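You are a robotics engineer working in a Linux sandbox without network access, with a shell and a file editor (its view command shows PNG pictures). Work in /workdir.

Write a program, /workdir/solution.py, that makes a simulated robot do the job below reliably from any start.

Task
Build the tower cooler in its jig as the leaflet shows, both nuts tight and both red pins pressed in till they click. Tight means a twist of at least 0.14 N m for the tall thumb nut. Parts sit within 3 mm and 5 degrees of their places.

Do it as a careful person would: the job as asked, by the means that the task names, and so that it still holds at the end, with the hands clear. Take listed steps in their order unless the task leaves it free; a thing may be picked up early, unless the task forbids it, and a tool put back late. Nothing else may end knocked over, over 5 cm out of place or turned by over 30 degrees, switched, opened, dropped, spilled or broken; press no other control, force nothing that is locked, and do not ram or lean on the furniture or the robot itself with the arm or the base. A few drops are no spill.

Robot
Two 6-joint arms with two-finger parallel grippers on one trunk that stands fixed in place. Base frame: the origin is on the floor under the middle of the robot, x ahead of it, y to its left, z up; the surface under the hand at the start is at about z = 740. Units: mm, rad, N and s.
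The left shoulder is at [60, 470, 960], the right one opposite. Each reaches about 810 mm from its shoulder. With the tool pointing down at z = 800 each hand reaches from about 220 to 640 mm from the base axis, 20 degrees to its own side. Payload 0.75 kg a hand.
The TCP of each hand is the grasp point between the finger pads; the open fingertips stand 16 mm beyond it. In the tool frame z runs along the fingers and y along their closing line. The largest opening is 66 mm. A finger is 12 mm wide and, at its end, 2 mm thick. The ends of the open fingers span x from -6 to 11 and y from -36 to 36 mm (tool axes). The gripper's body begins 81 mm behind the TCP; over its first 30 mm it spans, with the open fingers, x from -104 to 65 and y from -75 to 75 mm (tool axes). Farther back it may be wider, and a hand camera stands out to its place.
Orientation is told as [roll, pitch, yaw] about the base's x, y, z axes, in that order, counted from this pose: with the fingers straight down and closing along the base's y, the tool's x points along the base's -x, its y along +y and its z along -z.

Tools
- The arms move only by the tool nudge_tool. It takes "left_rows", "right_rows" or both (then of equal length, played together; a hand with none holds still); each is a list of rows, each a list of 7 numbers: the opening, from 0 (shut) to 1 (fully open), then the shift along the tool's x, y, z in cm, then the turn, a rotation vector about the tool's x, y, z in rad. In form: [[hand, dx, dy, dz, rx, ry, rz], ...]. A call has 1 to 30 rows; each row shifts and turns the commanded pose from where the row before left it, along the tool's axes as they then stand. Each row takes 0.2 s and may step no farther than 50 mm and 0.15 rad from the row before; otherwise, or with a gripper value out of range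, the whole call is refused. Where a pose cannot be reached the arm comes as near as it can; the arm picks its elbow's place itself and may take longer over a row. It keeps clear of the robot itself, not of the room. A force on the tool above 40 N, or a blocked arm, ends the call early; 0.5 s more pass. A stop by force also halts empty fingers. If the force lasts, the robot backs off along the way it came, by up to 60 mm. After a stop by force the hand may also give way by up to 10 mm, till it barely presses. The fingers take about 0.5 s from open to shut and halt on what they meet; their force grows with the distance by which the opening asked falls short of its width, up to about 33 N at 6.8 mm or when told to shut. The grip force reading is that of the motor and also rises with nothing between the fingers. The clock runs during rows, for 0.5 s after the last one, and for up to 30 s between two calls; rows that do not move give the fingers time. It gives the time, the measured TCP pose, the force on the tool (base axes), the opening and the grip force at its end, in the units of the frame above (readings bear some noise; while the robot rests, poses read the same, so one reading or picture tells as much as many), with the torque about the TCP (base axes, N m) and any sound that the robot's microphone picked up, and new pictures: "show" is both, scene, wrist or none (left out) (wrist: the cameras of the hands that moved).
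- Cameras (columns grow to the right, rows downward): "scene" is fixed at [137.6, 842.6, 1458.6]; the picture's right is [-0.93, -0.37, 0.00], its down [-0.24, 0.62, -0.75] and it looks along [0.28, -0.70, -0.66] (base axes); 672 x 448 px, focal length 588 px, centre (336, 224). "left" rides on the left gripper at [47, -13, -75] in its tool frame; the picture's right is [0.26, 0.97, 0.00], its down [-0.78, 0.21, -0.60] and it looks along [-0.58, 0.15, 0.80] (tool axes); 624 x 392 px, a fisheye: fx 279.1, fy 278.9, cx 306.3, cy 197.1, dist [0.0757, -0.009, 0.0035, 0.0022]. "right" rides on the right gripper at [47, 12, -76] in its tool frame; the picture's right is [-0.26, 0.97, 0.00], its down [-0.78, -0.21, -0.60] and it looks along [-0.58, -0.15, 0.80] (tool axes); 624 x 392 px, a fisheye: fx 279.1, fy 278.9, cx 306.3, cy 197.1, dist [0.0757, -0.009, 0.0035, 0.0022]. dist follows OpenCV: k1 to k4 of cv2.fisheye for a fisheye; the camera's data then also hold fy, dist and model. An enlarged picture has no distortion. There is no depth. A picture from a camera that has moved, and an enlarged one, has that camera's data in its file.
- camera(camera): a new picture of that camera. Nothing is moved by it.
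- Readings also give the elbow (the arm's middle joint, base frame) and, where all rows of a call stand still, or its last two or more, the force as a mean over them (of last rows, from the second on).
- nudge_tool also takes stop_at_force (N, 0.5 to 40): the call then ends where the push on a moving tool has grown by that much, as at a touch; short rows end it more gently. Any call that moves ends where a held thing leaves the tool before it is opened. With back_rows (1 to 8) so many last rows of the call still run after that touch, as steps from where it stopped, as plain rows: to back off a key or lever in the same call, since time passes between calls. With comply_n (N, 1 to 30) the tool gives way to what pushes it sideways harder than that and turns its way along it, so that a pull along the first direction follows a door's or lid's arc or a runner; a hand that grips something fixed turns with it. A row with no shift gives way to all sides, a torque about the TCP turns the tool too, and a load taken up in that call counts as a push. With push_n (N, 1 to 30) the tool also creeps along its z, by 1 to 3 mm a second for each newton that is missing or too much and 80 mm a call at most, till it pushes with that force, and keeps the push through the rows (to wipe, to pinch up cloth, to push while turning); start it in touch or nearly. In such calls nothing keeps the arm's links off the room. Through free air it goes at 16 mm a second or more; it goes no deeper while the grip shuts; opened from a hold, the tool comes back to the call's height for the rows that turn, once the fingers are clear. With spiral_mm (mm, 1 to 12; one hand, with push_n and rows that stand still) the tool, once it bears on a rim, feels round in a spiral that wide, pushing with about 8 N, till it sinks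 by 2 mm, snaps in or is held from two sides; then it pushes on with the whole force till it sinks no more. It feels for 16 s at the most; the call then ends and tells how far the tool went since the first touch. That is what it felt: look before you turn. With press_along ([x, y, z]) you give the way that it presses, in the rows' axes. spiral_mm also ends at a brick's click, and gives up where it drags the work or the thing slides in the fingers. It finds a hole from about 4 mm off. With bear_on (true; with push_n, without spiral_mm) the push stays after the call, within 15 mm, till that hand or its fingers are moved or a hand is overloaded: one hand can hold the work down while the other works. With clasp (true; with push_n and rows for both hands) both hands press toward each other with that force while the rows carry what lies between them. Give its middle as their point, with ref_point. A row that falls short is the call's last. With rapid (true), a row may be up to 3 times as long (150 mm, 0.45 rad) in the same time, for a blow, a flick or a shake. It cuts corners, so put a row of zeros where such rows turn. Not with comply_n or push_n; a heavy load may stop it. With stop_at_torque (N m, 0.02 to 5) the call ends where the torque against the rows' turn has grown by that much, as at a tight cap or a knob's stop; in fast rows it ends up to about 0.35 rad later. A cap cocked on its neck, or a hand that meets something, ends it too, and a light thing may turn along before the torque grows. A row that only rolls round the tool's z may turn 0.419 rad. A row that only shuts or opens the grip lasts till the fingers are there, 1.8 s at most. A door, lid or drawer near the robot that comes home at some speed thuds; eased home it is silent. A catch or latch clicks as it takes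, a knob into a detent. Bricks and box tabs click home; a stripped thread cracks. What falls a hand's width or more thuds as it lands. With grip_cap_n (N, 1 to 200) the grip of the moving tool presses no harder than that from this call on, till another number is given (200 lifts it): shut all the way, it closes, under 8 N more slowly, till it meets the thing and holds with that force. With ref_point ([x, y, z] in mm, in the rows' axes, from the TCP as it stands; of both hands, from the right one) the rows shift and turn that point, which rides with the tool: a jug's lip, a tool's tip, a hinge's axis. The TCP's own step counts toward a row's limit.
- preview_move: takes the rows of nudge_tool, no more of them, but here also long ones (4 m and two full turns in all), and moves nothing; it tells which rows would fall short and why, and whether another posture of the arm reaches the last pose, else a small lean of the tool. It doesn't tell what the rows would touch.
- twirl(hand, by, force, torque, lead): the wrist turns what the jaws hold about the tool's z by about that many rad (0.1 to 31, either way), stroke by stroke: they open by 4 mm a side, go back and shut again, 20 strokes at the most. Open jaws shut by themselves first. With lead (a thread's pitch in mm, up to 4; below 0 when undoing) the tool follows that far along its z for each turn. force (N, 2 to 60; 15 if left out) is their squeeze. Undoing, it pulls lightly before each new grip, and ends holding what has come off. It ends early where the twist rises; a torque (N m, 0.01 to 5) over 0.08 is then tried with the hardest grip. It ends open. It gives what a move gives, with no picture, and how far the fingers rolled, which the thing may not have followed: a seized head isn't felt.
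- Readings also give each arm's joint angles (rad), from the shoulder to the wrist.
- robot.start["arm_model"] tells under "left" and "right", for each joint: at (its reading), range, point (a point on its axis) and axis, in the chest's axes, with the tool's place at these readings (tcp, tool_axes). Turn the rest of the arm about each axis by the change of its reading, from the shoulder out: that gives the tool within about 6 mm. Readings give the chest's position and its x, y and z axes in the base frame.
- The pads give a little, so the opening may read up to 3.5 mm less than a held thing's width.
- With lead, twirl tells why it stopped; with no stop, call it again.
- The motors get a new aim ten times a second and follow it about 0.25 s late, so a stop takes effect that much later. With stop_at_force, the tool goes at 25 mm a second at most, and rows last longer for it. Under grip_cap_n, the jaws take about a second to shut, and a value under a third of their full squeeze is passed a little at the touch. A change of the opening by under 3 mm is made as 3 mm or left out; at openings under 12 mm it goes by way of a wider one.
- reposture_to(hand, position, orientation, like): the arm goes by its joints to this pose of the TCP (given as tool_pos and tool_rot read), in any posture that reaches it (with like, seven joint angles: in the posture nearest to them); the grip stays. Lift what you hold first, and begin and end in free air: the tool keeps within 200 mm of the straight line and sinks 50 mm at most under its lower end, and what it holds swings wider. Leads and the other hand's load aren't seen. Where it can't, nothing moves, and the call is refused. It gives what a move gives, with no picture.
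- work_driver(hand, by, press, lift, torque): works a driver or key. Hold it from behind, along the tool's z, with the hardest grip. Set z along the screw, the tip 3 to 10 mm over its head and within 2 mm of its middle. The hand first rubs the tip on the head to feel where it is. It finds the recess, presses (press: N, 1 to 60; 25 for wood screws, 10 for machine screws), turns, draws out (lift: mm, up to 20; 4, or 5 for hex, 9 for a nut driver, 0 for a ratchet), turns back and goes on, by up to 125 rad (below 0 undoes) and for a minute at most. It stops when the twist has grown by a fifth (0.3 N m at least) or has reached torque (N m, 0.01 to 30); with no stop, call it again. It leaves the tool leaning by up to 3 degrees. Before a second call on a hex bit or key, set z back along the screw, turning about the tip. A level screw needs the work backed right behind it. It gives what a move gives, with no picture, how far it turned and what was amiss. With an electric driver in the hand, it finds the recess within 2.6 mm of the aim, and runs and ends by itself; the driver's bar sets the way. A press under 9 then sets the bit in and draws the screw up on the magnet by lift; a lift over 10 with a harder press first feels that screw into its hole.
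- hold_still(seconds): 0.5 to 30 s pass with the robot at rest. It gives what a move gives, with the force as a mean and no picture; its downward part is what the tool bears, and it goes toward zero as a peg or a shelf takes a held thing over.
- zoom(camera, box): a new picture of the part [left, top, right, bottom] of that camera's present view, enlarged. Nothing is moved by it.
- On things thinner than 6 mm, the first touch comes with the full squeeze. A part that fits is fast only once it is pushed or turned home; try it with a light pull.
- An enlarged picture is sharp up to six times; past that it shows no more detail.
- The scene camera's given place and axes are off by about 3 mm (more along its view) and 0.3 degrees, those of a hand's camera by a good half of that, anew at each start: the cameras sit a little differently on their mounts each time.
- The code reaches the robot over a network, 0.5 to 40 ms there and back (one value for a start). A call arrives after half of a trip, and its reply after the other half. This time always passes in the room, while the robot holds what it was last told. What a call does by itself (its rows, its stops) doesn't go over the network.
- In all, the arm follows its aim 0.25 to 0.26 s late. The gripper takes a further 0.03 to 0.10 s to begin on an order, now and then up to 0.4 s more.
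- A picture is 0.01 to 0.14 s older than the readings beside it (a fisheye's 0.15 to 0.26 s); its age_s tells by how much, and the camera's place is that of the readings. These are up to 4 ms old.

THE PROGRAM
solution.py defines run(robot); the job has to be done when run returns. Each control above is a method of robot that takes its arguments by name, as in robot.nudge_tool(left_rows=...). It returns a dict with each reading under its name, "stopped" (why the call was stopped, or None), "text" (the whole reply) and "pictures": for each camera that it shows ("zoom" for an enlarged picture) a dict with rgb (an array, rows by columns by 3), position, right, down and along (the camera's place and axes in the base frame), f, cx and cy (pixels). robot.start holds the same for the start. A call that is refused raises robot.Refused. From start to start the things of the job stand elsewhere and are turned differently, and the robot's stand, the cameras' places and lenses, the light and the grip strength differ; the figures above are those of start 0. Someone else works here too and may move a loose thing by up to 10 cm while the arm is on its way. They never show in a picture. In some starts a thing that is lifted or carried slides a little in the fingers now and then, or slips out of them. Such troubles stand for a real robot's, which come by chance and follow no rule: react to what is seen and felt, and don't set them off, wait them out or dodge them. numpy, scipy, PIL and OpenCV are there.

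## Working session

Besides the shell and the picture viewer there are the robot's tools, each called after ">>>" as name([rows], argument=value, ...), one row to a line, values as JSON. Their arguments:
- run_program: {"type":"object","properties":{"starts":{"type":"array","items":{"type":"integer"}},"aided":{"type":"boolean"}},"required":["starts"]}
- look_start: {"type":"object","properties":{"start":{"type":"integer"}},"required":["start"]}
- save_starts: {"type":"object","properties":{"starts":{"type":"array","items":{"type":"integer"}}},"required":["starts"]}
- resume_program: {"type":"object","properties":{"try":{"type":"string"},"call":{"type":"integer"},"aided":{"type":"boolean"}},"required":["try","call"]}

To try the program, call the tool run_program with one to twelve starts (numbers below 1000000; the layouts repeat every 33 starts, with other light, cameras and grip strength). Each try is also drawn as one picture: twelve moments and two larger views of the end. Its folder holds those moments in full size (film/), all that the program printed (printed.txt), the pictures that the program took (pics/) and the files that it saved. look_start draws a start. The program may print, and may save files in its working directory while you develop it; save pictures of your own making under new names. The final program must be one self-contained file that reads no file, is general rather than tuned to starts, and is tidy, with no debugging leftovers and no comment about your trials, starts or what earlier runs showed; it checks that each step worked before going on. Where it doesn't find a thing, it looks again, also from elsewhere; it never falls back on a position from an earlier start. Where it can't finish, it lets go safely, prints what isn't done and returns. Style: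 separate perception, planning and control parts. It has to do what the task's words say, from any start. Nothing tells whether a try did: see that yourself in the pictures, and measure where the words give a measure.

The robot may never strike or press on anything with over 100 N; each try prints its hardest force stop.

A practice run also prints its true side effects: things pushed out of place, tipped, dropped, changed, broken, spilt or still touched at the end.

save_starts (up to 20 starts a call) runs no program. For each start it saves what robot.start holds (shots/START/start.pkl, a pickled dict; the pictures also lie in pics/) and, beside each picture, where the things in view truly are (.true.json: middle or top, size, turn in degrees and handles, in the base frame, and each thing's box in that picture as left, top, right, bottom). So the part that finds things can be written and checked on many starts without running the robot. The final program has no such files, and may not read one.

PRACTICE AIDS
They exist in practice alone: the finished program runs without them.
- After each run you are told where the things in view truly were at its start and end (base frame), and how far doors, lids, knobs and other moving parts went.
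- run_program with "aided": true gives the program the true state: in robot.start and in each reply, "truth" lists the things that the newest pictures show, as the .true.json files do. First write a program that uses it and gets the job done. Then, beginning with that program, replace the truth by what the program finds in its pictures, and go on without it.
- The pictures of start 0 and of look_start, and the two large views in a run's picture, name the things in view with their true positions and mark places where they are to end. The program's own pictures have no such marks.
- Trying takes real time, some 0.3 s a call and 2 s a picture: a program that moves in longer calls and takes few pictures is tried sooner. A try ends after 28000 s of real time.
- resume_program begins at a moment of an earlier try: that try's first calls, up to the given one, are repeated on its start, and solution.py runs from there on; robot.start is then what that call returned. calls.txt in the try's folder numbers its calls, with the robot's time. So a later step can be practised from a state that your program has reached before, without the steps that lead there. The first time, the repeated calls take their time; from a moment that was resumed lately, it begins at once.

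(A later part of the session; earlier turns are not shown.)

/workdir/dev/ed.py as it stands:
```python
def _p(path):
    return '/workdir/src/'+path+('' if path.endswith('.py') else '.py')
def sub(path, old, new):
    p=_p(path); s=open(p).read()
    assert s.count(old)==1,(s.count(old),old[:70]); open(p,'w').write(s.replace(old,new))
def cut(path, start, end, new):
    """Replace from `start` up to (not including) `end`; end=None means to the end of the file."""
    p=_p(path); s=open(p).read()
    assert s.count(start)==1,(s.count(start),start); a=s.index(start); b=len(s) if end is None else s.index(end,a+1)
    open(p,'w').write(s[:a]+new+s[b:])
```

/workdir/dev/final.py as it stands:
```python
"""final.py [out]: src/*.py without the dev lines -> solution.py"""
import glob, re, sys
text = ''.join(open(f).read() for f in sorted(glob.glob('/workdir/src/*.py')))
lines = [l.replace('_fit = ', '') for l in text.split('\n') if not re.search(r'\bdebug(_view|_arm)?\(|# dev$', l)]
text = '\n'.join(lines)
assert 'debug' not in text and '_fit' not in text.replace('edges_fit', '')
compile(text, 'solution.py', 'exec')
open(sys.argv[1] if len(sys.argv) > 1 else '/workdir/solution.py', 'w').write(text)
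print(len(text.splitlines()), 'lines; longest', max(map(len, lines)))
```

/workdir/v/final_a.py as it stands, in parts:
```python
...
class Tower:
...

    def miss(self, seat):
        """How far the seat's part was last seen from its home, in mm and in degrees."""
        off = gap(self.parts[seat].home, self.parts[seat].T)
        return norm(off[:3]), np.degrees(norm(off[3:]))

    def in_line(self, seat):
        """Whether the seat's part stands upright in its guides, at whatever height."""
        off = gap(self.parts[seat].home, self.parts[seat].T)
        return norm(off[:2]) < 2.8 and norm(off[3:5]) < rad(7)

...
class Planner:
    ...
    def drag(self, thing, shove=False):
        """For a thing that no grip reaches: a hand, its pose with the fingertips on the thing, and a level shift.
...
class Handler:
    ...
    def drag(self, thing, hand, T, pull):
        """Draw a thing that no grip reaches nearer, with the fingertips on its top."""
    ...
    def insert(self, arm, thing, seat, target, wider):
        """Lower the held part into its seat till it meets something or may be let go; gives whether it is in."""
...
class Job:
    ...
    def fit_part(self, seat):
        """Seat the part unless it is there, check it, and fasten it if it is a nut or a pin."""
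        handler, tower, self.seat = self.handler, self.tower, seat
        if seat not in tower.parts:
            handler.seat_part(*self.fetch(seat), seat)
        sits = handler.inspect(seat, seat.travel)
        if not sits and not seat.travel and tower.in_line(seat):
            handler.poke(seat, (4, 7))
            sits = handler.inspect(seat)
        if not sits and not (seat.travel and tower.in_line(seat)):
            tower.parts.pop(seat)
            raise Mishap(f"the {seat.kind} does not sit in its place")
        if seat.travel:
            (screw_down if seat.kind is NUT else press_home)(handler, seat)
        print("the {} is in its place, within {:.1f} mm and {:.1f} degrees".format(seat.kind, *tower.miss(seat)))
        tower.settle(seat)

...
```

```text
the heat pipe is in its place, within 2.3 mm and 0.6 degrees
the heat pipe is in its place, within 0.6 mm and 0.6 degrees
the heat pipe is in its place, within 0.9 mm and 0.1 degrees
the heat pipe is in its place, within 0.1 mm and 0.9 degrees
the heat pipe is in its place, within 1.4 mm and 1.0 degrees
the heat pipe is in its place, within 0.8 mm and 0.2 degrees
the bridge is in its place, within 0.9 mm and 1.6 degrees
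the nut is tight, with a twist of 0.21 N m
the thumb nut is in its place, within 0.6 mm and 1.6 degrees
the nut is tight, with a twist of 0.29 N m
the thumb nut is in its place, within 0.6 mm and 2.1 degrees
the copper pack is in its place, within 0.8 mm and 0.2 degrees
the copper pack is in its place, within 0.8 mm and 0.3 degrees
the aluminium pack is in its place, within 1.1 mm and 0.3 degrees
the aluminium pack is in its place, within 1.0 mm and 0.3 degrees
the aluminium pack is in its place, within 0.8 mm and 0.2 degrees
the aluminium pack is in its place, within 1.5 mm and 0.3 degrees
the aluminium pack is in its place, within 1.7 mm and 0.2 degrees
the cover is in its place, within 1.3 mm and 0.1 degrees
the fan would not go into its seat; trying again
the cover is in its place, within 1.3 mm and 0.7 degrees
the fan is in its place, within 1.0 mm and 1.8 degrees
the fan is in its place, within 1.1 mm and 0.5 degrees
the fan is in its place, within 1.4 mm and 2.3 degrees
the pin has clicked
the red pin is in its place, within 0.9 mm and 0.6 degrees
the fan is in its place, within 1.3 mm and 0.4 degrees
the pin has clicked
the red pin is in its place, within 0.6 mm and 3.0 degrees

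start 36: the program ran to its end; ended at 1186 s after 899 calls; force stops 0; side effects: none; picture: runs/031_start36/film.png
truly, at the start (base frame, mm): grooved base middle [270.0, -287.0, 755.0], turned -169.0 degrees; u-shaped heat pipe middle [443.0, -100.0, 799.0], turned -90.0 degrees; u-shaped heat pipe middle [481.0, -100.0, 799.0], turned -90.0 degrees; u-shaped heat pipe middle [517.0, -100.0, 799.0], turned -90.0 degrees; clamp bridge middle [285.0, -149.0, 758.0], turned -76.0 degrees; copper fin pack middle [440.0, 494.0, 744.0], turned -79.0 degrees; copper fin pack middle [245.0, 302.0, 744.0], turned -105.0 degrees; aluminium fin pack middle [304.0, 423.0, 744.0], turned -85.0 degrees; aluminium fin pack middle [412.0, 344.0, 744.0], turned -125.0 degrees; aluminium fin pack middle [531.0, 493.0, 744.0], turned -62.0 degrees; aluminium fin pack middle [483.0, 235.0, 744.0], turned -1.0 degrees; aluminium fin pack middle [263.0, 177.0, 744.0], turned 118.0 degrees; top cover middle [650.0, 309.0, 748.0], turned -166.0 degrees; clip-on fan middle [570.0, -187.0, 781.0], turned -29.0 degrees; clip-on fan middle [251.0, 36.0, 781.0], turned -76.0 degrees; tall thumb nut middle [312.0, 40.0, 751.0], turned -119.0 degrees
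truly, at the end (base frame, mm): grooved base middle [410.0, 100.0, 763.0], turned -90.0 degrees; u-shaped heat pipe middle [425.0, 100.0, 811.0], turned -90.0 degrees; clamp bridge middle [410.0, 99.0, 770.0], turned -90.0 degrees; copper fin pack middle [410.0, 100.0, 792.0], turned 90.0 degrees; copper fin pack middle [410.0, 100.0, 801.0], turned -90.0 degrees; aluminium fin pack middle [409.0, 101.0, 844.0], turned 90.0 degrees; aluminium fin pack middle [410.0, 101.0, 809.0], turned -90.0 degrees; aluminium fin pack middle [409.0, 101.0, 818.0], turned 90.0 degrees; aluminium fin pack middle [409.0, 101.0, 835.0], turned -90.0 degrees; top cover middle [408.0, 101.0, 856.0], turned 90.0 degrees; clip-on fan middle [433.0, 100.0, 837.0], turned 90.0 degrees; tall thumb nut middle [354.0, 100.0, 784.0], turned -175.0 degrees; push pin middle [425.0, 101.0, 861.0], turned -135.0 degrees; push pin middle [391.0, 101.0, 861.0], turned -75.0 degrees
the base is in its place, within 0.6 mm and 0.2 degrees
the heat pipe is in its place, within 1.1 mm and 0.7 degrees
the heat pipe is in its place, within 0.6 mm and 0.8 degrees
the heat pipe is in its place, within 1.6 mm and 0.9 degrees
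the heat pipe is in its place, within 1.6 mm and 1.5 degrees
the heat pipe is in its place, within 1.5 mm and 1.3 degrees
the heat pipe is in its place, within 1.3 mm and 1.2 degrees
the bridge is in its place, within 1.0 mm and 0.5 degrees
the thumb nut is not where it was; trying again
the bridge is in its place, within 1.0 mm and 1.2 degrees
the nut is tight, with a twist of 0.21 N m
the thumb nut is in its place, within 0.7 mm and 1.6 degrees
the nut is tight, with a twist of 0.22 N m
the thumb nut is in its place, within 0.3 mm and 3.3 degrees
the copper pack is in its place, within 1.3 mm and 0.6 degrees
the copper pack is in its place, within 1.0 mm and 0.1 degrees
the aluminium pack is in its place, within 0.8 mm and 0.4 degrees
the aluminium pack is in its place, within 0.9 mm and 0.1 degrees
the aluminium pack is in its place, within 1.1 mm and 0.6 degrees
the aluminium pack is in its place, within 1.8 mm and 0.2 degrees
the aluminium pack is in its place, within 1.4 mm and 1.0 degrees
the cover is in its place, within 0.5 mm and 0.1 degrees
the fan is in its place, within 0.9 mm and 0.8 degrees
the fan is in its place, within 1.3 mm and 1.0 degrees
the fan is in its place, within 1.7 mm and 0.8 degrees
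the pin has clicked
the red pin is in its place, within 0.7 mm and 1.7 degrees
the fan is in its place, within 1.9 mm and 2.1 degrees
the pin has clicked
the red pin is in its place, within 1.3 mm and 0.6 degrees

start 38: the program ran to its end; ended at 1390 s after 1045 calls; force stops 0; side effects: none; picture: runs/031_start38/film.png
truly, at the start (base frame, mm): grooved base middle [349.0, -86.0, 755.0], turned 50.0 degrees; u-shaped heat pipe middle [493.0, -200.0, 799.0], turned -90.0 degrees; u-shaped heat pipe middle [531.0, -200.0, 799.0], turned -90.0 degrees; u-shaped heat pipe middle [567.0, -200.0, 799.0], turned -90.0 degrees; clamp bridge middle [312.0, -321.0, 758.0], turned 6.0 degrees; copper fin pack middle [598.0, 190.0, 744.0], turned 24.0 degrees; copper fin pack middle [480.0, 232.0, 744.0], turned -128.0 degrees; aluminium fin pack middle [335.0, 430.0, 744.0], turned 130.0 degrees; aluminium fin pack middle [321.0, 63.0, 744.0], turned -88.0 degrees; aluminium fin pack middle [483.0, 366.0, 744.0], turned -55.0 degrees; aluminium fin pack middle [670.0, 343.0, 744.0], turned -61.0 degrees; aluminium fin pack middle [614.0, -21.0, 744.0], turned 138.0 degrees; top cover middle [425.0, 132.0, 748.0], turned 171.0 degrees; clip-on fan middle [487.0, -115.0, 781.0], turned -112.0 degrees; clip-on fan middle [606.0, -384.0, 781.0], turned 137.0 degrees; tall thumb nut middle [504.0, -521.0, 751.0], turned -137.0 degrees
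truly, at the end (base frame, mm): grooved base middle [460.0, 0.0, 763.0], turned 90.0 degrees; u-shaped heat pipe middle [444.0, 0.0, 811.0], turned -90.0 degrees; u-shaped heat pipe middle [460.0, 0.0, 811.0], turned -90.0 degrees; u-shaped heat pipe middle [476.0, 0.0, 811.0], turned -90.0 degrees; clamp bridge middle [460.0, -1.0, 770.0], turned -90.0 degrees; copper fin pack middle [460.0, 1.0, 801.0], turned -90.0 degrees; copper fin pack middle [460.0, 1.0, 792.0], turned 90.0 degrees; aluminium fin pack middle [460.0, 0.0, 818.0], turned -90.0 degrees; aluminium fin pack middle [460.0, 0.0, 809.0], turned -90.0 degrees; aluminium fin pack middle [459.0, 0.0, 835.0], turned 90.0 degrees; aluminium fin pack middle [460.0, 0.0, 844.0], turned -90.0 degrees; aluminium fin pack middle [460.0, 0.0, 826.0], turned 90.0 degrees; top cover middle [460.0, 0.0, 856.0], turned 90.0 degrees; clip-on fan middle [436.0, 0.0, 837.0], turned -90.0 degrees; clip-on fan middle [484.0, 0.0, 837.0], turned 90.0 degrees; tall thumb nut middle [404.0, 0.0, 784.0], turned 141.0 degrees
the base slipped out of the right hand; trying again
the base is in its place, within 0.5 mm and 0.4 degrees
the heat pipe is in its place, within 0.7 mm and 0.9 degrees
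the heat pipe is in its place, within 2.7 mm and 2.2 degrees
the heat pipe is in its place, within 1.9 mm and 3.4 degrees
the heat pipe is in its place, within 0.2 mm and 0.4 degrees
the heat pipe is in its place, within 1.7 mm and 2.8 degrees
the heat pipe is in its place, within 1.1 mm and 1.3 degrees
the bridge is in its place, within 0.7 mm and 1.0 degrees
the nut is tight, with a twist of 0.25 N m
the thumb nut is in its place, within 0.7 mm and 2.5 degrees
the nut is tight, with a twist of 0.22 N m
the thumb nut is in its place, within 0.3 mm and 2.0 degrees
the copper pack is in its place, within 1.5 mm and 0.4 degrees
the copper pack is in its place, within 1.6 mm and 0.4 degrees
the aluminium pack is in its place, within 1.3 mm and 0.2 degrees
the aluminium pack slipped out of the left hand; trying again
the aluminium pack is in its place, within 1.5 mm and 0.6 degrees
the aluminium pack is in its place, within 1.6 mm and 0.3 degrees
the aluminium pack is in its place, within 1.1 mm and 0.4 degrees
the aluminium pack is in its place, within 1.9 mm and 0.2 degrees
the aluminium pack is in its place, within 1.4 mm and 0.2 degrees
the cover is in its place, within 2.3 mm and 0.9 degrees
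the fan is in its place, within 1.8 mm and 0.4 degrees
the fan is in its place, within 0.6 mm and 0.9 degrees
the fan is in its place, within 1.5 mm and 1.3 degrees
the pin has not clicked; trying again
the pin has clicked
the red pin is in its place, within 0.9 mm and 3.5 degrees
the fan is in its place, within 0.8 mm and 1.8 degrees
the pin has clicked
the red pin is in its place, within 0.9 mm and 3.3 degrees

start 39: the program ran to its end; ended at 1331 s after 1028 calls; force stops 0; side effects: none; picture: runs/031_start39/film.png
truly, at the start (base frame, mm): grooved base middle [311.0, 44.0, 755.0], turned 101.0 degrees; u-shaped heat pipe middle [493.0, -200.0, 799.0], turned -90.0 degrees; u-shaped heat pipe middle [531.0, -200.0, 799.0], turned -90.0 degrees; u-shaped heat pipe middle [567.0, -200.0, 799.0], turned -90.0 degrees; clamp bridge middle [348.0, -139.0, 758.0], turned -108.0 degrees; copper fin pack middle [485.0, 370.0, 744.0], turned -53.0 degrees; copper fin pack middle [273.0, 144.0, 744.0], turned 32.0 degrees; aluminium fin pack middle [275.0, 360.0, 744.0], turned -30.0 degrees; aluminium fin pack middle [424.0, 143.0, 744.0], turned -84.0 degrees; aluminium fin pack middle [381.0, 337.0, 744.0], turned -75.0 degrees; aluminium fin pack middle [534.0, 225.0, 744.0], turned 86.0 degrees; aluminium fin pack middle [593.0, 427.0, 744.0], turned 73.0 degrees; top cover middle [545.0, 83.0, 748.0], turned -19.0 degrees; clip-on fan middle [584.0, -376.0, 781.0], turned 70.0 degrees; clip-on fan middle [457.0, -504.0, 781.0], turned -144.0 degrees; tall thumb nut middle [406.0, -372.0, 751.0], turned 110.0 degrees
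truly, at the end (base frame, mm): grooved base middle [460.0, 0.0, 763.0], turned 90.0 degrees; u-shaped heat pipe middle [444.0, 0.0, 811.0], turned -90.0 degrees; u-shaped heat pipe middle [460.0, 0.0, 811.0], turned -90.0 degrees; u-shaped heat pipe middle [476.0, 0.0, 811.0], turned -90.0 degrees; clamp bridge middle [460.0, 1.0, 770.0], turned -90.0 degrees; copper fin pack middle [461.0, 1.0, 792.0], turned 90.0 degrees; copper fin pack middle [461.0, 1.0, 801.0], turned 90.0 degrees; aluminium fin pack middle [460.0, 1.0, 809.0], turned 90.0 degrees; aluminium fin pack middle [461.0, 1.0, 835.0], turned -90.0 degrees; aluminium fin pack middle [460.0, 1.0, 826.0], turned 90.0 degrees; aluminium fin pack middle [460.0, 1.0, 818.0], turned 90.0 degrees; aluminium fin pack middle [461.0, 1.0, 844.0], turned -90.0 degrees; top cover middle [461.0, 1.0, 856.0], turned -90.0 degrees; clip-on fan middle [437.0, 0.0, 837.0], turned -90.0 degrees; clip-on fan middle [485.0, 0.0, 837.0], turned 90.0 degrees; tall thumb nut middle [404.0, 0.0, 784.0], turned -130.0 degrees
the base is in its place, within 0.6 mm and 0.4 degrees
the heat pipe is in its place, within 0.8 mm and 0.2 degrees
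the heat pipe is in its place, within 0.6 mm and 1.4 degrees
the heat pipe is in its place, within 0.7 mm and 1.4 degrees
the heat pipe is in its place, within 0.3 mm and 0.8 degrees
the heat pipe is in its place, within 2.1 mm and 2.3 degrees
the heat pipe is in its place, within 0.6 mm and 1.3 degrees
the bridge is in its place, within 0.6 mm and 0.7 degrees
the nut is tight, with a twist of 0.23 N m
the thumb nut is in its place, within 0.7 mm and 2.2 degrees
the nut is tight, with a twist of 0.23 N m
the thumb nut is in its place, within 0.4 mm and 2.9 degrees
the copper pack is in its place, within 0.9 mm and 0.1 degrees
the copper pack is in its place, within 0.5 mm and 0.3 degrees
the aluminium pack is in its place, within 1.2 mm and 0.1 degrees
the aluminium pack is in its place, within 1.0 mm and 0.2 degrees
the aluminium pack is in its place, within 1.0 mm and 0.2 degrees
the aluminium pack is in its place, within 0.8 mm and 0.2 degrees
the aluminium pack is in its place, within 0.7 mm and 0.3 degrees
the cover is in its place, within 0.6 mm and 0.2 degrees
the fan is in its place, within 1.6 mm and 1.1 degrees
the fan is in its place, within 1.4 mm and 0.5 degrees
the fan is in its place, within 2.7 mm and 1.7 degrees
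the red pin lies otherwise than it seemed; trying again
the fan is in its place, within 2.1 mm and 1.3 degrees
the fan is in its place, within 1.9 mm and 0.8 degrees
the pin has not clicked; trying again
the pin has clicked
the red pin is in its place, within 1.0 mm and 3.2 degrees
the fan is in its place, within 0.6 mm and 0.4 degrees
the pin has clicked
the red pin is in its place, within 2.3 mm and 3.7 degrees

start 43: the program ran to its end; ended at 1473 s after 1084 calls; force stops 0; side effects: none; picture: runs/031_start43/film.png
truly, at the start (base frame, mm): grooved base middle [335.0, -121.0, 755.0], turned -169.0 degrees; u-shaped heat pipe middle [493.0, -200.0, 799.0], turned -90.0 degrees; u-shaped heat pipe middle [531.0, -200.0, 799.0], turned -90.0 degrees; u-shaped heat pipe middle [567.0, -200.0, 799.0], turned -90.0 degrees; clamp bridge middle [413.0, -287.0, 758.0], turned 165.0 degrees; copper fin pack middle [563.0, 140.0, 744.0], turned 96.0 degrees; copper fin pack middle [303.0, 220.0, 744.0], turned -179.0 degrees; aluminium fin pack middle [346.0, 418.0, 744.0], turned 177.0 degrees; aluminium fin pack middle [319.0, 98.0, 744.0], turned 129.0 degrees; aluminium fin pack middle [484.0, 336.0, 744.0], turned -63.0 degrees; aluminium fin pack middle [557.0, -94.0, 744.0], turned -169.0 degrees; aluminium fin pack middle [436.0, 173.0, 744.0], turned 148.0 degrees; top cover middle [616.0, 384.0, 748.0], turned 77.0 degrees; clip-on fan middle [317.0, -481.0, 781.0], turned 70.0 degrees; clip-on fan middle [625.0, -303.0, 781.0], turned -37.0 degrees; tall thumb nut middle [319.0, -225.0, 751.0], turned -25.0 degrees
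truly, at the end (base frame, mm): grooved base middle [460.0, 0.0, 763.0], turned 90.0 degrees; u-shaped heat pipe middle [444.0, 0.0, 811.0], turned -90.0 degrees; u-shaped heat pipe middle [460.0, 0.0, 811.0], turned -90.0 degrees; u-shaped heat pipe middle [476.0, 0.0, 811.0], turned -90.0 degrees; clamp bridge middle [460.0, 0.0, 770.0], turned 89.0 degrees; copper fin pack middle [460.0, 1.0, 801.0], turned 90.0 degrees; copper fin pack middle [460.0, 0.0, 792.0], turned -90.0 degrees; aluminium fin pack middle [460.0, 1.0, 809.0], turned -90.0 degrees; aluminium fin pack middle [460.0, 1.0, 818.0], turned -90.0 degrees; aluminium fin pack middle [460.0, 1.0, 826.0], turned 90.0 degrees; aluminium fin pack middle [460.0, 0.0, 844.0], turned -90.0 degrees; aluminium fin pack middle [461.0, 1.0, 835.0], turned 90.0 degrees; top cover middle [461.0, 0.0, 856.0], turned -90.0 degrees; clip-on fan middle [436.0, -1.0, 837.0], turned -90.0 degrees; clip-on fan middle [485.0, 0.0, 837.0], turned 90.0 degrees; tall thumb nut middle [516.0, -1.0, 784.0], turned -81.0 degrees
the base is in its place, within 0.4 mm and 0.1 degrees
the heat pipe is in its place, within 0.6 mm and 0.3 degrees
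the heat pipe is in its place, within 0.6 mm and 1.0 degrees
the heat pipe is in its place, within 2.5 mm and 1.6 degrees
the heat pipe is in its place, within 1.3 mm and 0.7 degrees
the heat pipe is in its place, within 0.6 mm and 1.2 degrees
the heat pipe is in its place, within 0.9 mm and 1.7 degrees
the bridge is in its place, within 1.5 mm and 1.2 degrees
the nut is tight, with a twist of 0.25 N m
the thumb nut is in its place, within 0.3 mm and 3.5 degrees
the nut is tight, with a twist of 0.20 N m
the thumb nut is in its place, within 0.3 mm and 0.7 degrees
the copper pack is in its place, within 1.1 mm and 0.1 degrees
the copper pack is not where it was; trying again
the copper pack is in its place, within 0.6 mm and 0.7 degrees
the copper pack is in its place, within 0.7 mm and 0.4 degrees
the aluminium pack is in its place, within 1.2 mm and 0.1 degrees
the aluminium pack is in its place, within 1.2 mm and 0.2 degrees
the aluminium pack is in its place, within 1.0 mm and 0.3 degrees
the aluminium pack is in its place, within 0.8 mm and 0.2 degrees
the aluminium pack is in its place, within 1.5 mm and 0.2 degrees
the cover is in its place, within 1.5 mm and 0.6 degrees
the fan is in its place, within 1.3 mm and 1.6 degrees
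the fan is in its place, within 2.5 mm and 0.5 degrees
the fan is in its place, within 2.0 mm and 1.4 degrees
the red pin slipped out of the right hand; trying again
the fan is in its place, within 1.9 mm and 2.0 degrees
the fan is in its place, within 2.2 mm and 0.9 degrees
the red pin lies otherwise than it seemed; trying again
the fan is in its place, within 1.5 mm and 1.5 degrees
the fan is in its place, within 1.9 mm and 0.4 degrees
the pin has not clicked; trying again
the pin has clicked
the red pin is in its place, within 1.1 mm and 3.7 degrees
the fan is in its place, within 1.2 mm and 0.2 degrees
the pin has clicked
the red pin is in its place, within 1.3 mm and 3.4 degrees

start 44: the program ran to its end; ended at 1281 s after 985 calls; force stops 0; side effects: none; picture: runs/031_start44/film.png
truly, at the start (base frame, mm): grooved base middle [299.0, -153.0, 755.0], turned 47.0 degrees; u-shaped heat pipe middle [493.0, -250.0, 799.0], turned -90.0 degrees; u-shaped heat pipe middle [531.0, -250.0, 799.0], turned -90.0 degrees; u-shaped heat pipe middle [567.0, -250.0, 799.0], turned -90.0 degrees; clamp bridge middle [324.0, -289.0, 758.0], turned -95.0 degrees; copper fin pack middle [296.0, -21.0, 744.0], turned 93.0 degrees; copper fin pack middle [320.0, 109.0, 744.0], turned 180.0 degrees; aluminium fin pack middle [262.0, 267.0, 744.0], turned -109.0 degrees; aluminium fin pack middle [584.0, 57.0, 744.0], turned 35.0 degrees; aluminium fin pack middle [480.0, 356.0, 744.0], turned -30.0 degrees; aluminium fin pack middle [471.0, 145.0, 744.0], turned 101.0 degrees; aluminium fin pack middle [367.0, 249.0, 744.0], turned 98.0 degrees; top cover middle [591.0, 175.0, 748.0], turned -83.0 degrees; clip-on fan middle [359.0, -366.0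, 781.0], turned -133.0 degrees; clip-on fan middle [713.0, -383.0, 781.0], turned -81.0 degrees; tall thumb nut middle [391.0, -475.0, 751.0], turned -137.0 degrees
truly, at the end (base frame, mm): grooved base middle [460.0, -50.0, 763.0], turned 90.0 degrees; u-shaped heat pipe middle [460.0, -50.0, 811.0], turned 90.0 degrees; u-shaped heat pipe middle [444.0, -50.0, 811.0], turned 90.0 degrees; u-shaped heat pipe middle [476.0, -50.0, 811.0], turned -90.0 degrees; clamp bridge middle [460.0, -50.0, 770.0], turned 89.0 degrees; copper fin pack middle [460.0, -49.0, 792.0], turned -90.0 degrees; copper fin pack middle [460.0, -49.0, 801.0], turned -90.0 degrees; aluminium fin pack middle [460.0, -50.0, 835.0], turned -90.0 degrees; aluminium fin pack middle [460.0, -50.0, 809.0], turned -90.0 degrees; aluminium fin pack middle [460.0, -50.0, 844.0], turned 90.0 degrees; aluminium fin pack middle [460.0, -50.0, 826.0], turned 90.0 degrees; aluminium fin pack middle [460.0, -50.0, 818.0], turned -90.0 degrees; top cover middle [460.0, -50.0, 856.0], turned -90.0 degrees; clip-on fan middle [484.0, -50.0, 837.0], turned 90.0 degrees; clip-on fan middle [436.0, -50.0, 837.0], turned -90.0 degrees; tall thumb nut middle [404.0, -50.0, 784.0], turned 37.0 degrees
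the base is in its place, within 0.4 mm and 0.1 degrees
the heat pipe is in its place, within 0.6 mm and 1.0 degrees
the heat pipe is in its place, within 1.0 mm and 1.5 degrees
the heat pipe is in its place, within 0.9 mm and 1.1 degrees
the heat pipe is in its place, within 0.6 mm and 0.9 degrees
the heat pipe is in its place, within 1.1 mm and 0.9 degrees
the heat pipe is in its place, within 0.6 mm and 1.0 degrees
the bridge is in its place, within 1.5 mm and 0.7 degrees
the thumb nut is not where it was; trying again
the bridge is in its place, within 1.2 mm and 0.8 degrees
the nut is tight, with a twist of 0.21 N m
the thumb nut is in its place, within 0.6 mm and 1.9 degrees
the nut is tight, with a twist of 0.19 N m
the thumb nut is in its place, within 0.3 mm and 0.8 degrees
the copper pack is in its place, within 1.4 mm and 0.1 degrees
the copper pack is in its place, within 0.6 mm and 0.3 degrees
the aluminium pack is in its place, within 0.8 mm and 0.1 degrees
the aluminium pack is in its place, within 0.9 mm and 0.3 degrees
the aluminium pack is in its place, within 0.6 mm and 0.2 degrees
the aluminium pack is in its place, within 0.5 mm and 0.3 degrees
the aluminium pack slipped out of the left hand; trying again
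the aluminium pack is in its place, within 0.5 mm and 0.5 degrees
the cover is in its place, within 1.3 mm and 0.4 degrees
the fan is in its place, within 1.0 mm and 0.3 degrees
the fan does not sit in its place; trying again
the fan is in its place, within 0.7 mm and 0.4 degrees
the fan is in its place, within 1.0 mm and 0.2 degrees
the fan is in its place, within 2.0 mm and 1.1 degrees
the pin has clicked
the red pin is in its place, within 0.7 mm and 3.6 degrees
the fan is in its place, within 1.2 mm and 0.6 degrees
the pin has clicked
the red pin is in its place, within 0.8 mm and 2.0 degrees

start 51: the program ran to its end; ended at 1153 s after 895 calls; force stops 0; side effects: none; picture: runs/031_start51/film.png
truly, at the start (base frame, mm): grooved base middle [352.0, -131.0, 755.0], turned 69.0 degrees; u-shaped heat pipe middle [493.0, -150.0, 799.0], turned -90.0 degrees; u-shaped heat pipe middle [531.0, -150.0, 799.0], turned -90.0 degrees; u-shaped heat pipe middle [567.0, -150.0, 799.0], turned -90.0 degrees; clamp bridge middle [631.0, -80.0, 758.0], turned 4.0 degrees; copper fin pack middle [600.0, 184.0, 744.0], turned -168.0 degrees; copper fin pack middle [331.0, 148.0, 744.0], turned 41.0 degrees; aluminium fin pack middle [321.0, 445.0, 744.0], turned 22.0 degrees; aluminium fin pack middle [295.0, -23.0, 744.0], turned -54.0 degrees; aluminium fin pack middle [359.0, 297.0, 744.0], turned -20.0 degrees; aluminium fin pack middle [593.0, 323.0, 744.0], turned -106.0 degrees; aluminium fin pack middle [485.0, 266.0, 744.0], turned -124.0 degrees; top cover middle [664.0, 470.0, 748.0], turned -5.0 degrees; clip-on fan middle [383.0, -234.0, 781.0], turned 3.0 degrees; clip-on fan middle [726.0, -313.0, 781.0], turned 36.0 degrees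; tall thumb nut middle [573.0, -30.0, 751.0], turned 21.0 degrees
truly, at the end (base frame, mm): grooved base middle [460.0, 50.0, 763.0], turned -90.0 degrees; u-shaped heat pipe middle [475.0, 50.0, 811.0], turned -90.0 degrees; u-shaped heat pipe middle [443.0, 50.0, 811.0], turned -90.0 degrees; u-shaped heat pipe middle [459.0, 50.0, 811.0], turned -90.0 degrees; clamp bridge middle [460.0, 50.0, 770.0], turned 89.0 degrees; copper fin pack middle [459.0, 50.0, 801.0], turned 90.0 degrees; copper fin pack middle [459.0, 50.0, 792.0], turned -90.0 degrees; aluminium fin pack middle [459.0, 50.0, 826.0], turned 90.0 degrees; aluminium fin pack middle [459.0, 50.0, 818.0], turned -90.0 degrees; aluminium fin pack middle [459.0, 50.0, 835.0], turned 90.0 degrees; aluminium fin pack middle [459.0, 50.0, 844.0], turned 90.0 degrees; aluminium fin pack middle [459.0, 50.0, 809.0], turned 90.0 degrees; top cover middle [458.0, 50.0, 856.0], turned -90.0 degrees; clip-on fan middle [435.0, 50.0, 837.0], turned -90.0 degrees; clip-on fan middle [483.0, 49.0, 837.0], turned 90.0 degrees; tall thumb nut middle [516.0, 50.0, 784.0], turned -123.0 degrees
the base is in its place, within 0.6 mm and 0.4 degrees
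the heat pipe is in its place, within 0.9 mm and 1.4 degrees
the heat pipe is in its place, within 0.5 mm and 1.1 degrees
the heat pipe is in its place, within 0.7 mm and 1.1 degrees
the heat pipe is in its place, within 0.8 mm and 1.2 degrees
the heat pipe is in its place, within 1.6 mm and 1.6 degrees
the heat pipe is in its place, within 1.0 mm and 0.8 degrees
the bridge is in its place, within 1.4 mm and 0.7 degrees
the nut is tight, with a twist of 0.29 N m
the thumb nut is in its place, within 0.4 mm and 3.0 degrees
the nut is tight, with a twist of 0.21 N m
the thumb nut is in its place, within 0.9 mm and 1.8 degrees
the copper pack is in its place, within 0.7 mm and 0.2 degrees
the copper pack is in its place, within 1.4 mm and 0.9 degrees
the aluminium pack is in its place, within 1.3 mm and 0.1 degrees
the aluminium pack is in its place, within 1.0 mm and 0.2 degrees
the aluminium pack is in its place, within 1.6 mm and 0.1 degrees
the aluminium pack is in its place, within 1.9 mm and 1.5 degrees
the aluminium pack is in its place, within 0.8 mm and 0.3 degrees
the cover is in its place, within 1.4 mm and 0.8 degrees
the fan is in its place, within 0.9 mm and 1.2 degrees
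the fan is in its place, within 1.5 mm and 1.0 degrees
the fan is in its place, within 1.5 mm and 1.4 degrees
the pin has clicked
the red pin is in its place, within 1.1 mm and 3.8 degrees
the fan is in its place, within 2.1 mm and 1.3 degrees
the pin has clicked
the red pin is in its place, within 1.0 mm and 4.0 degrees
```

```bash
cd /workdir; python3 - <<'E'
import sys; sys.path.insert(0,'dev')
from ed import *
sub('k_job','''        print("the {} is in its place, within {:.1f} mm and {:.1f} degrees".format(seat.kind, *tower.miss(seat)))
''','')
cut('e_y_tower','    def miss(self','    def in_line','')
E
grep -n "plate\|DRAG\|RESCUE\|wiped\|TROUBLE\|STOPPED\|poke\|gone\|examined" runs/031_start8/log.txt | cut -c1-230 | head -40
```

```text
27:[38 59] plate [360. -56.] aluminium pack -> copper pack [[-0.6000000238418579, 1.2000000476837158]]
28:[38 59] plate [ 682. -121.] aluminium pack -> copper pack [[-0.5, 1.100000023841858], [-0.10000000149011612, 0.699999988079071]]
29:[38 59] plate [629. 106.] aluminium pack -> cover [[-0.8999999761581421, -0.10000000149011612], [-1.2999999523162842, -0.10000000149011612]]
30:[38 59] RESCUE copper pack [ 681.67 -120.89  744.21]
31:[38 59] DRAG copper pack [ 681.67 -120.89  744.21] right [-75.  129.9   0. ] 40.00000000000001
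41:[48 84] STOPPED nudge_tool stopped in row 18 (right hand): the force on the tool passed its limit at 40 N (the readings are from after the stop); the commanded pose is now the measured one
42:[49 84] TROUBLE Mishap('the right arm was stopped: stopped in row 18 (right hand): the force on the tool passed its limit at 40 N (the readings are from after the stop); the commanded pose is now the measured one') 
43:[51 87] RESCUE copper pack [ 682.19 -119.2   744.2 ]
44:[51 87] DRAG copper pack [ 682.19 -119.2   744.2 ] right [-70.   121.24   0.  ] 40.00000000000001
53:[61 103] TROUBLE Mishap('the right arm was stopped: out of reach') 
54:[63 106] RESCUE copper pack [ 682.56 -120.32  744.19]
55:[63 106] DRAG copper pack [ 682.56 -120.32  744.19] right [-75.  129.9   0. ] 40.00000000000001
63:[73 120] wiped [-67.34 127.3   -0.25] [-4.5 -3.5  4.7]
64:[81 135] examined [616.37   1.03 752.23] [(copper pack, np.float64(1.58), array([618.05,   2.32, 744.2 ]), array([-0., -0.,  1.]))]
65:[81 135] RESCUE copper pack [618.02   2.19 744.2 ]
66:[81 135] DRAG copper pack [618.02   2.19 744.2 ] right [-17.32 -10.     0.  ] 40.00000000000001
73:[91 164] wiped [-9.54 -4.45  0.04] [-5.8 -5.5  2.7]
74:[98 176] examined [606.54  -3.24 752.28] [(copper pack, np.float64(1.58), array([610.2,  -4.7, 744.2]), array([-0.,  0.,  1.]))]
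75:[98 176] RESCUE copper pack [609.6   -3.83 744.19]
76:[98 176] DRAG copper pack [609.6   -3.83 744.19] right [ -7.76 -28.98   0.  ] 44.0
84:[108 204] wiped [ -4.16 -21.86   0.08] [-3.6 -4.8  2. ]
85:[115 215] examined [604.87 -22.49 752.28] [(copper pack, np.float64(1.58), array([606.82, -24.16, 744.2 ]), array([-0.,  0.,  1.]))]
86:[115 215] RESCUE copper pack [606.18 -23.92 744.19]
87:[115 215] DRAG copper pack [606.18 -23.92 744.19] left [-70.   0.   0.] 44.0
96:[127 249] wiped [-54.81  -4.77  -3.62] [-3.7  4.5  4. ]
97:[132 262] gone aluminium pack [547.91   8.27 740.13]
98:[138 277] examined [517.85   4.64 759.  ] [(aluminium pack, np.float64(1.57), array([517.78,   8.85, 744.2 ]), array([-0., -0.,  1.]))]
99:[138 277] examined [517.85   4.64 759.  ] [(copper pack, np.float64(0.55), array([517.93,   8.3 , 744.2 ]), array([-0., -0.,  1.]))]
323:[319 488] STOPPED nudge_tool stopped in row 5 (right hand): the held thing left the tool; the commanded pose is now the measured one
324:[320 489] TROUBLE Mishap('the thumb nut slipped out of the right hand') 
427:[414 666] STOPPED nudge_tool stopped in row 8 (right hand): the torque grew by the amount asked; the commanded pose is now the measured one
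446:[431 693] TROUBLE Misplaced('the thumb nut is not where it was') 
447:[441 712] examined [432.8  247.37 752.29] [(thumb nut, np.float64(0.15), array([437.97, 255.42, 762.1 ]), array([-0.33,  0.92, -0.23]))]
448:[448 737] examined [346.19 -33.01 752.2 ] [(thumb nut, np.float64(0.11), array([357.69, -74.19, 762.92]), array([-0.02, -1.  ,  0.05]))]
449:[452 754] examined [603.79 -28.28 748.  ] [(thumb nut, np.float64(0.4), array([600.07, -62.08, 750.  ]), array([-0.95, -0.25,  0.19]))]
622:[609 1028] plate [513. 139.] aluminium pack -> copper pack [[0.4000000059604645, -0.10000000149011612], [0.20000000298023224, -0.10000000149011612], [0.20000000298023224, -0.10000000149011612], [-0.10000000149011612, -0.100000
623:[609 1028] plate [360. -68.] copper pack -> aluminium pack [[0.20000000298023224, -0.10000000149011612]]
624:[609 1028] TROUBLE Mishap('what looked like the copper pack is the aluminium pack') 
907:[836 1292] TROUBLE Misplaced('the aluminium pack is not where it was') 
908:[845 1310] examined [600.46 -17.13 748.  ] [(aluminium pack, np.float64(1.58), array([608.7 , -24.19, 744.2 ]), array([-0., -0.,  1.]))]
```

```bash
cd /workdir; grep -n "MOVE\|plate\|gone\|knocked" runs/031_start8/log.txt | sed -n '10,40p' | cut -c1-170; grep -n "DRAG\|RESCUE\|wiped\|TROUBLE\|gone\|examined\|MOVE thumb" runs/031_start41/log.txt | cut -c1-190 | head -30
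```

```text
298:[292 450] MOVE thumb nut [475.35 -32.67 750.98] right relay 9.4 [305.  -33.7 751. ] lean 21.0 105.0
313:[309 476] MOVE thumb nut [304.83 -50.75 751.  ] right direct 5.6 lean 45.0 45.0
328:[326 499] MOVE thumb nut [315.82 -61.98 751.01] right direct 9.8 lean 29.0 65.0
442:[428 684] MOVE thumb nut [432.8  247.37 751.  ] left direct 6.7 lean 40.0 50.0
451:[464 793] MOVE thumb nut [ 536.87 -492.53  751.  ] right direct 4.5 lean 45.0 45.0
554:[553 960] MOVE copper pack [360.6  -53.83 744.21] right direct 0.1 lean 0.0 0.0
608:[588 995] MOVE copper pack [517.64   9.18 744.22] left relay 2.9 [360. -70. 740.] lean 35.0 35.0
620:[606 1019] MOVE copper pack [359.62 -69.61 744.2 ] right direct 0.1 lean 0.0 0.0
622:[609 1028] plate [513. 139.] aluminium pack -> copper pack [[0.4000000059604645, -0.10000000149011612], [0.20000000298023224, -0.10000000149011612], [0.20000000298023
623:[609 1028] plate [360. -68.] copper pack -> aluminium pack [[0.20000000298023224, -0.10000000149011612]]
629:[614 1035] MOVE copper pack [512.88 139.07 744.28] left relay 0.7 [345.  45. 740.] lean 7.0 7.0
641:[632 1059] MOVE copper pack [345.2   43.73 744.2 ] right direct 0.4 lean 7.0 7.0
696:[668 1094] MOVE aluminium pack [358.77 -67.12 744.18] right direct 0.1 lean 0.0 0.0
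748:[704 1134] MOVE aluminium pack [321.89 150.92 744.14] right direct 3.4 lean 35.0 35.0
796:[737 1169] MOVE aluminium pack [413.74 143.93 744.21] left relay 0.5 [365.  -5. 740.] lean 7.0 7.0
808:[755 1193] MOVE aluminium pack [365.57  -5.68 744.2 ] right direct 0.2 lean 7.0 7.0
852:[786 1226] MOVE aluminium pack [460.86 274.41 744.41] left relay 0.4 [365.  -5. 740.] lean 7.0 7.0
863:[803 1251] MOVE aluminium pack [363.04  -3.14 744.2 ] right direct 0.2 lean 7.0 7.0
905:[833 1283] MOVE aluminium pack [517.95   9.03 744.22] left relay 2.9 [365. -50. 740.] lean 35.0 35.0
970:[957 1644] MOVE aluminium pack [576.52   7.69 744.2 ] left relay 3.9 [365.  -5. 740.] lean 42.0 42.0
984:[980 1705] MOVE aluminium pack [384.89  -9.72 744.18] right direct 0.2 lean 7.0 7.0
1022:[1007 1729] MOVE cover [630.82 107.04 747.79] left relay 13.6 [370.  -5. 740.] lean 42.0 42.0
1034:[1025 1756] MOVE cover [369.95  -5.8  748.  ] right direct 2.0 lean 7.0 7.0
1075:[1056 1790] MOVE fan [ 387.29 -418.25  780.62] right direct 0.1 lean 7.0 7.0
1129:[1096 1832] MOVE fan [ 397.59 -600.81  780.71] right direct 0.4 lean 14.0 14.0
1163:[1123 1860] MOVE red pin [ 493.32 -454.55  747.04] right direct 5.4 lean 45.0 45.0
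1220:[1168 1912] MOVE red pin [ 624.05 -211.92  747.02] right relay 7.6 [320.66 -29.51 747.05] lean 18.0 100.0
1234:[1185 1937] MOVE red pin [323.81 -41.24 747.05] right direct 5.5 lean 45.0 45.0
35:[38 58] RESCUE copper pack [ 682.18 -122.8   744.21]
36:[38 58] DRAG copper pack [ 682.18 -122.8   744.21] right [-75.  129.9   0. ] 40.00000000000001
45:[49 88] wiped [-57.22 114.79  -4.51] [ 0.1 -0.1  1. ]
46:[56 97] examined [ 683.5  -115.26  748.  ] [(copper pack, np.float64(1.54), array([ 681.93, -121.8 ,  744.2 ]), array([0., 0., 1.]))]
47:[56 97] RESCUE copper pack [ 681.95 -122.    744.19]
48:[56 97] DRAG copper pack [ 681.95 -122.    744.19] right [-75.  129.9   0. ] 40.00000000000001
59:[67 123] TROUBLE Mishap('the right arm was stopped: stopped in row 17 (right hand): the force on the tool passed its limit at 40 N (the readings are from after the stop); the commanded po
60:[69 126] RESCUE copper pack [ 682.04 -121.86  744.19]
61:[69 126] DRAG copper pack [ 682.04 -121.86  744.19] right [-75.  129.9   0. ] 40.00000000000001
69:[79 140] wiped [-62.96 120.76  -4.19] [ 1.5  5.3 10.5]
70:[86 149] examined [ 684.   -114.28  748.  ] [(copper pack, np.float64(1.55), array([ 682.86, -121.45,  744.2 ]), array([-0., -0.,  1.]))]
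71:[86 149] RESCUE copper pack [ 682.45 -121.92  744.2 ]
72:[86 149] DRAG copper pack [ 682.45 -121.92  744.2 ] right [-75.  129.9   0. ] 40.00000000000001
81:[97 178] wiped [-58.61 116.79  -4.48] [-0.9 -1.9  1.3]
82:[104 187] examined [ 683.46 -115.12  748.  ] [(copper pack, np.float64(1.56), array([ 683.23, -120.95,  744.2 ]), array([-0., -0.,  1.]))]
83:[104 187] RESCUE copper pack [ 682.65 -121.8   744.2 ]
84:[104 187] DRAG copper pack [ 682.65 -121.8   744.2 ] right [-75.  129.9   0. ] 40.00000000000001
94:[116 216] wiped [-65.61 121.65  -1.23] [-4.7 -4.2  2.1]
95:[123 226] examined [ 683.48 -115.42  748.  ] [(copper pack, np.float64(1.58), array([ 683.26, -121.35,  744.2 ]), array([0., 0., 1.]))]
96:[123 226] RESCUE copper pack [ 682.98 -121.81  744.2 ]
97:[123 226] DRAG copper pack [ 682.98 -121.81  744.2 ] right [-75.  129.9   0. ] 40.00000000000001
109:[135 253] TROUBLE Mishap('the right arm was stopped: stopped in row 22 (right hand): the force on the tool passed its limit at 40 N (the readings are from after the stop); the commanded 
110:[137 256] RESCUE copper pack [ 683.05 -121.87  744.2 ]
111:[137 256] DRAG copper pack [ 683.05 -121.87  744.2 ] right [-75.  129.9   0. ] 40.00000000000001
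121:[149 271] wiped [-70.   128.29  -8.38] [-0.9 -0.2  1.2]
122:[159 293] examined [ 681.69 -119.38  748.  ] [(copper pack, np.float64(1.53), array([ 685.57, -120.1 ,  744.2 ]), array([-0., -0.,  1.]))]
123:[159 293] RESCUE copper pack [ 684.53 -120.74  744.2 ]
124:[159 293] DRAG copper pack [ 684.53 -120.74  744.2 ] right [-75.  129.9   0. ] 40.00000000000001
135:[171 325] TROUBLE Mishap('the right arm was stopped: out of reach') 
136:[173 328] RESCUE copper pack [ 684.06 -121.34  744.19]
```

```bash
cd /workdir; sed -n '1075,1300p' runs/031_start8/log.txt | grep "MOVE\|seated fit\|pushed\|poke\|heard\|CHECKP" | cut -c1-150; ls runs/031_start8/ov | tail -22 | tr '\n' ' '; cat dev/ovm.py
```

```text
[1056 1790] MOVE fan [ 387.29 -418.25  780.62] right direct 0.1 lean 7.0 7.0
[1095 1832] seated fit 0.6 473 [-0.7 -0.3 -1.4  0.   1.6  0.2]
[1096 1832] CHECKPOINT 16 call 1096 cpu 339 wall 2991
[1096 1832] MOVE fan [ 397.59 -600.81  780.71] right direct 0.4 lean 14.0 14.0
[1121 1860] seated fit 0.56 500 [ 1.8  0.7  1.7 -0.4 -1.6  0.3]
[1122 1860] CHECKPOINT 17 call 1122 cpu 341 wall 3063
[1123 1860] seated fit 0.64 497 [-0.6 -1.  -1.8  0.4  0.5  0.1]
[1123 1860] MOVE red pin [ 493.32 -454.55  747.04] right direct 5.4 lean 45.0 45.0
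[1151 1895] seated fit 0.91 94 [ 0.4 -0.2  4.1  0.7  0.   0.3]
[1151 1895] poke right 0.0
[1160 1906] pushed 8 [-0.75  0.33 16.65] [-3.  -1.6  7.2] 0
[1161 1907] pushed 14 [-0.75  0.33 16.55] [-1.4 -0.8 10. ] 0
[1162 1908] pushed 20 [-0.94  0.33 16.36] [ 2.1  1.3 13.1] 0
[1163 1909] EXTRA nudge_tool {'heard': 'snap'}
[1163 1909] pushed 25 [-1.73  0.15 11.73] [ 0.2  0.8 11.9] 1
[1166 1912] seated fit 0.68 97 [-0.1  0.3 -0.2  0.2  0.3 -0.3]
[1167 1912] CHECKPOINT 18 call 1167 cpu 345 wall 3256
[1168 1912] seated fit 0.48 443 [ 0.2 -0.1  1.8 -0.5 -0.4  0.2]
[1168 1912] MOVE red pin [ 624.05 -211.92  747.02] right relay 7.6 [320.66 -29.51 747.05] lean 18.0 100.0
[1185 1937] MOVE red pin [323.81 -41.24 747.05] right direct 5.5 lean 45.0 45.0
[1212 1969] seated fit 0.91 90 [ 0.6 -0.3  4.3 -0.3 -0.5 -0.1]
[1212 1969] poke right 7.999999999999981
[1221 1978] pushed 8 [ 0.47  1.17 16.11] [-2.9 -1.   9.4] 0
[1222 1980] pushed 14 [-0.72  0.57 14.99] [-2.2 -0.8 12.1] 0
[1223 1981] pushed 20 [-2.11  0.37 13.57] [-2.2 -0.3 14. ] 0
[1224 1982] pushed 25 [-2.31  0.66 13.27] [-1.7  0.  17.1] 0
[1225 1983] pushed 29 [-2.51  0.56 13.06] [ 3.2  1.8 22.1] 0
[1226 1984] EXTRA nudge_tool {'heard': 'snap'}
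[1226 1984] pushed 33 [-2.81  0.97 12.77] [-0.1  1.1 21.6] 1
[1229 1986] seated fit 0.62 98 [-0.  -0.3  0.6 -3.  -2.7 -0.2]
[1231 1992] seated fit 0.92 73 [-0.4  0.1  0.3 -3.  -3.5 -0.1]
[1232 1992] CHECKPOINT 19 call 1232 cpu 354 wall 3565
1121_seated7.jpg 1122_peek.jpg 1123_seated8.jpg 1125_pick9.jpg 1135_over0.jpg 1139_over1.jpg 1148_over2.jpg 1151_seated3.jpg 1153_pick4.jpg 1166_seated5.jpg 1167_peek.jpg 1168_seated6.jpg 1170_pick7.jpg 1187_pick8.jpg 1196_over9.jpg 1200_over0.jpg 1209_over1.jpg 1212_seated2.jpg 1214_pick3.jpg 1229_seated4.jpg 1231_seated5.jpg 1232_peek.jpg """ovm.py run start call call ... [-s size] : montage of overlay pictures -> v/m.png"""
import sys,glob,cv2,numpy as np
a=sys.argv[1:]; size=480
if '-s' in a: i=a.index('-s'); size=int(a[i+1]); del a[i:i+2]
fs=[]; run,start=a[0],a[1]
for c in a[2:]:
    if c.startswith('s') and c[1:].isdigit(): start=c[1:]; continue
    fs+=sorted(glob.glob(f'/workdir/runs/{run}_start{start}/ov/'+('%04d_*'%int(c) if c.isdigit() else '*'+c+'*')))
ims=[cv2.imread(f) for f in fs]; ims=[cv2.resize(i,(size,int(size*i.shape[0]/i.shape[1])),interpolation=cv2.INTER_AREA if size<i.shape[1] else cv2.INTER_CUBIC) for i in ims]
H=max(i.shape[0] for i in ims); ims=[np.pad(i,((0,H-i.shape[0]),(0,0),(0,0))) for i in ims]
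n=max(1,min(len(ims),1900//size if len(ims)!=4 else (4 if size<=475 else 2)))
while len(ims)%n: ims.append(ims[0]*0)
cv2.imwrite('/workdir/v/m.png',np.vstack([np.hstack(ims[i:i+n]) for i in range(0,len(ims),n)])); print([f.split('/')[-1] for f in fs])
```

```bash
cd /workdir; python3 dev/ovm.py 031 8 1121 1122 1168 1232 -s 470
```

```text
['1121_seated7.jpg', '1122_peek.jpg', '1168_seated6.jpg', '1232_peek.jpg']
```

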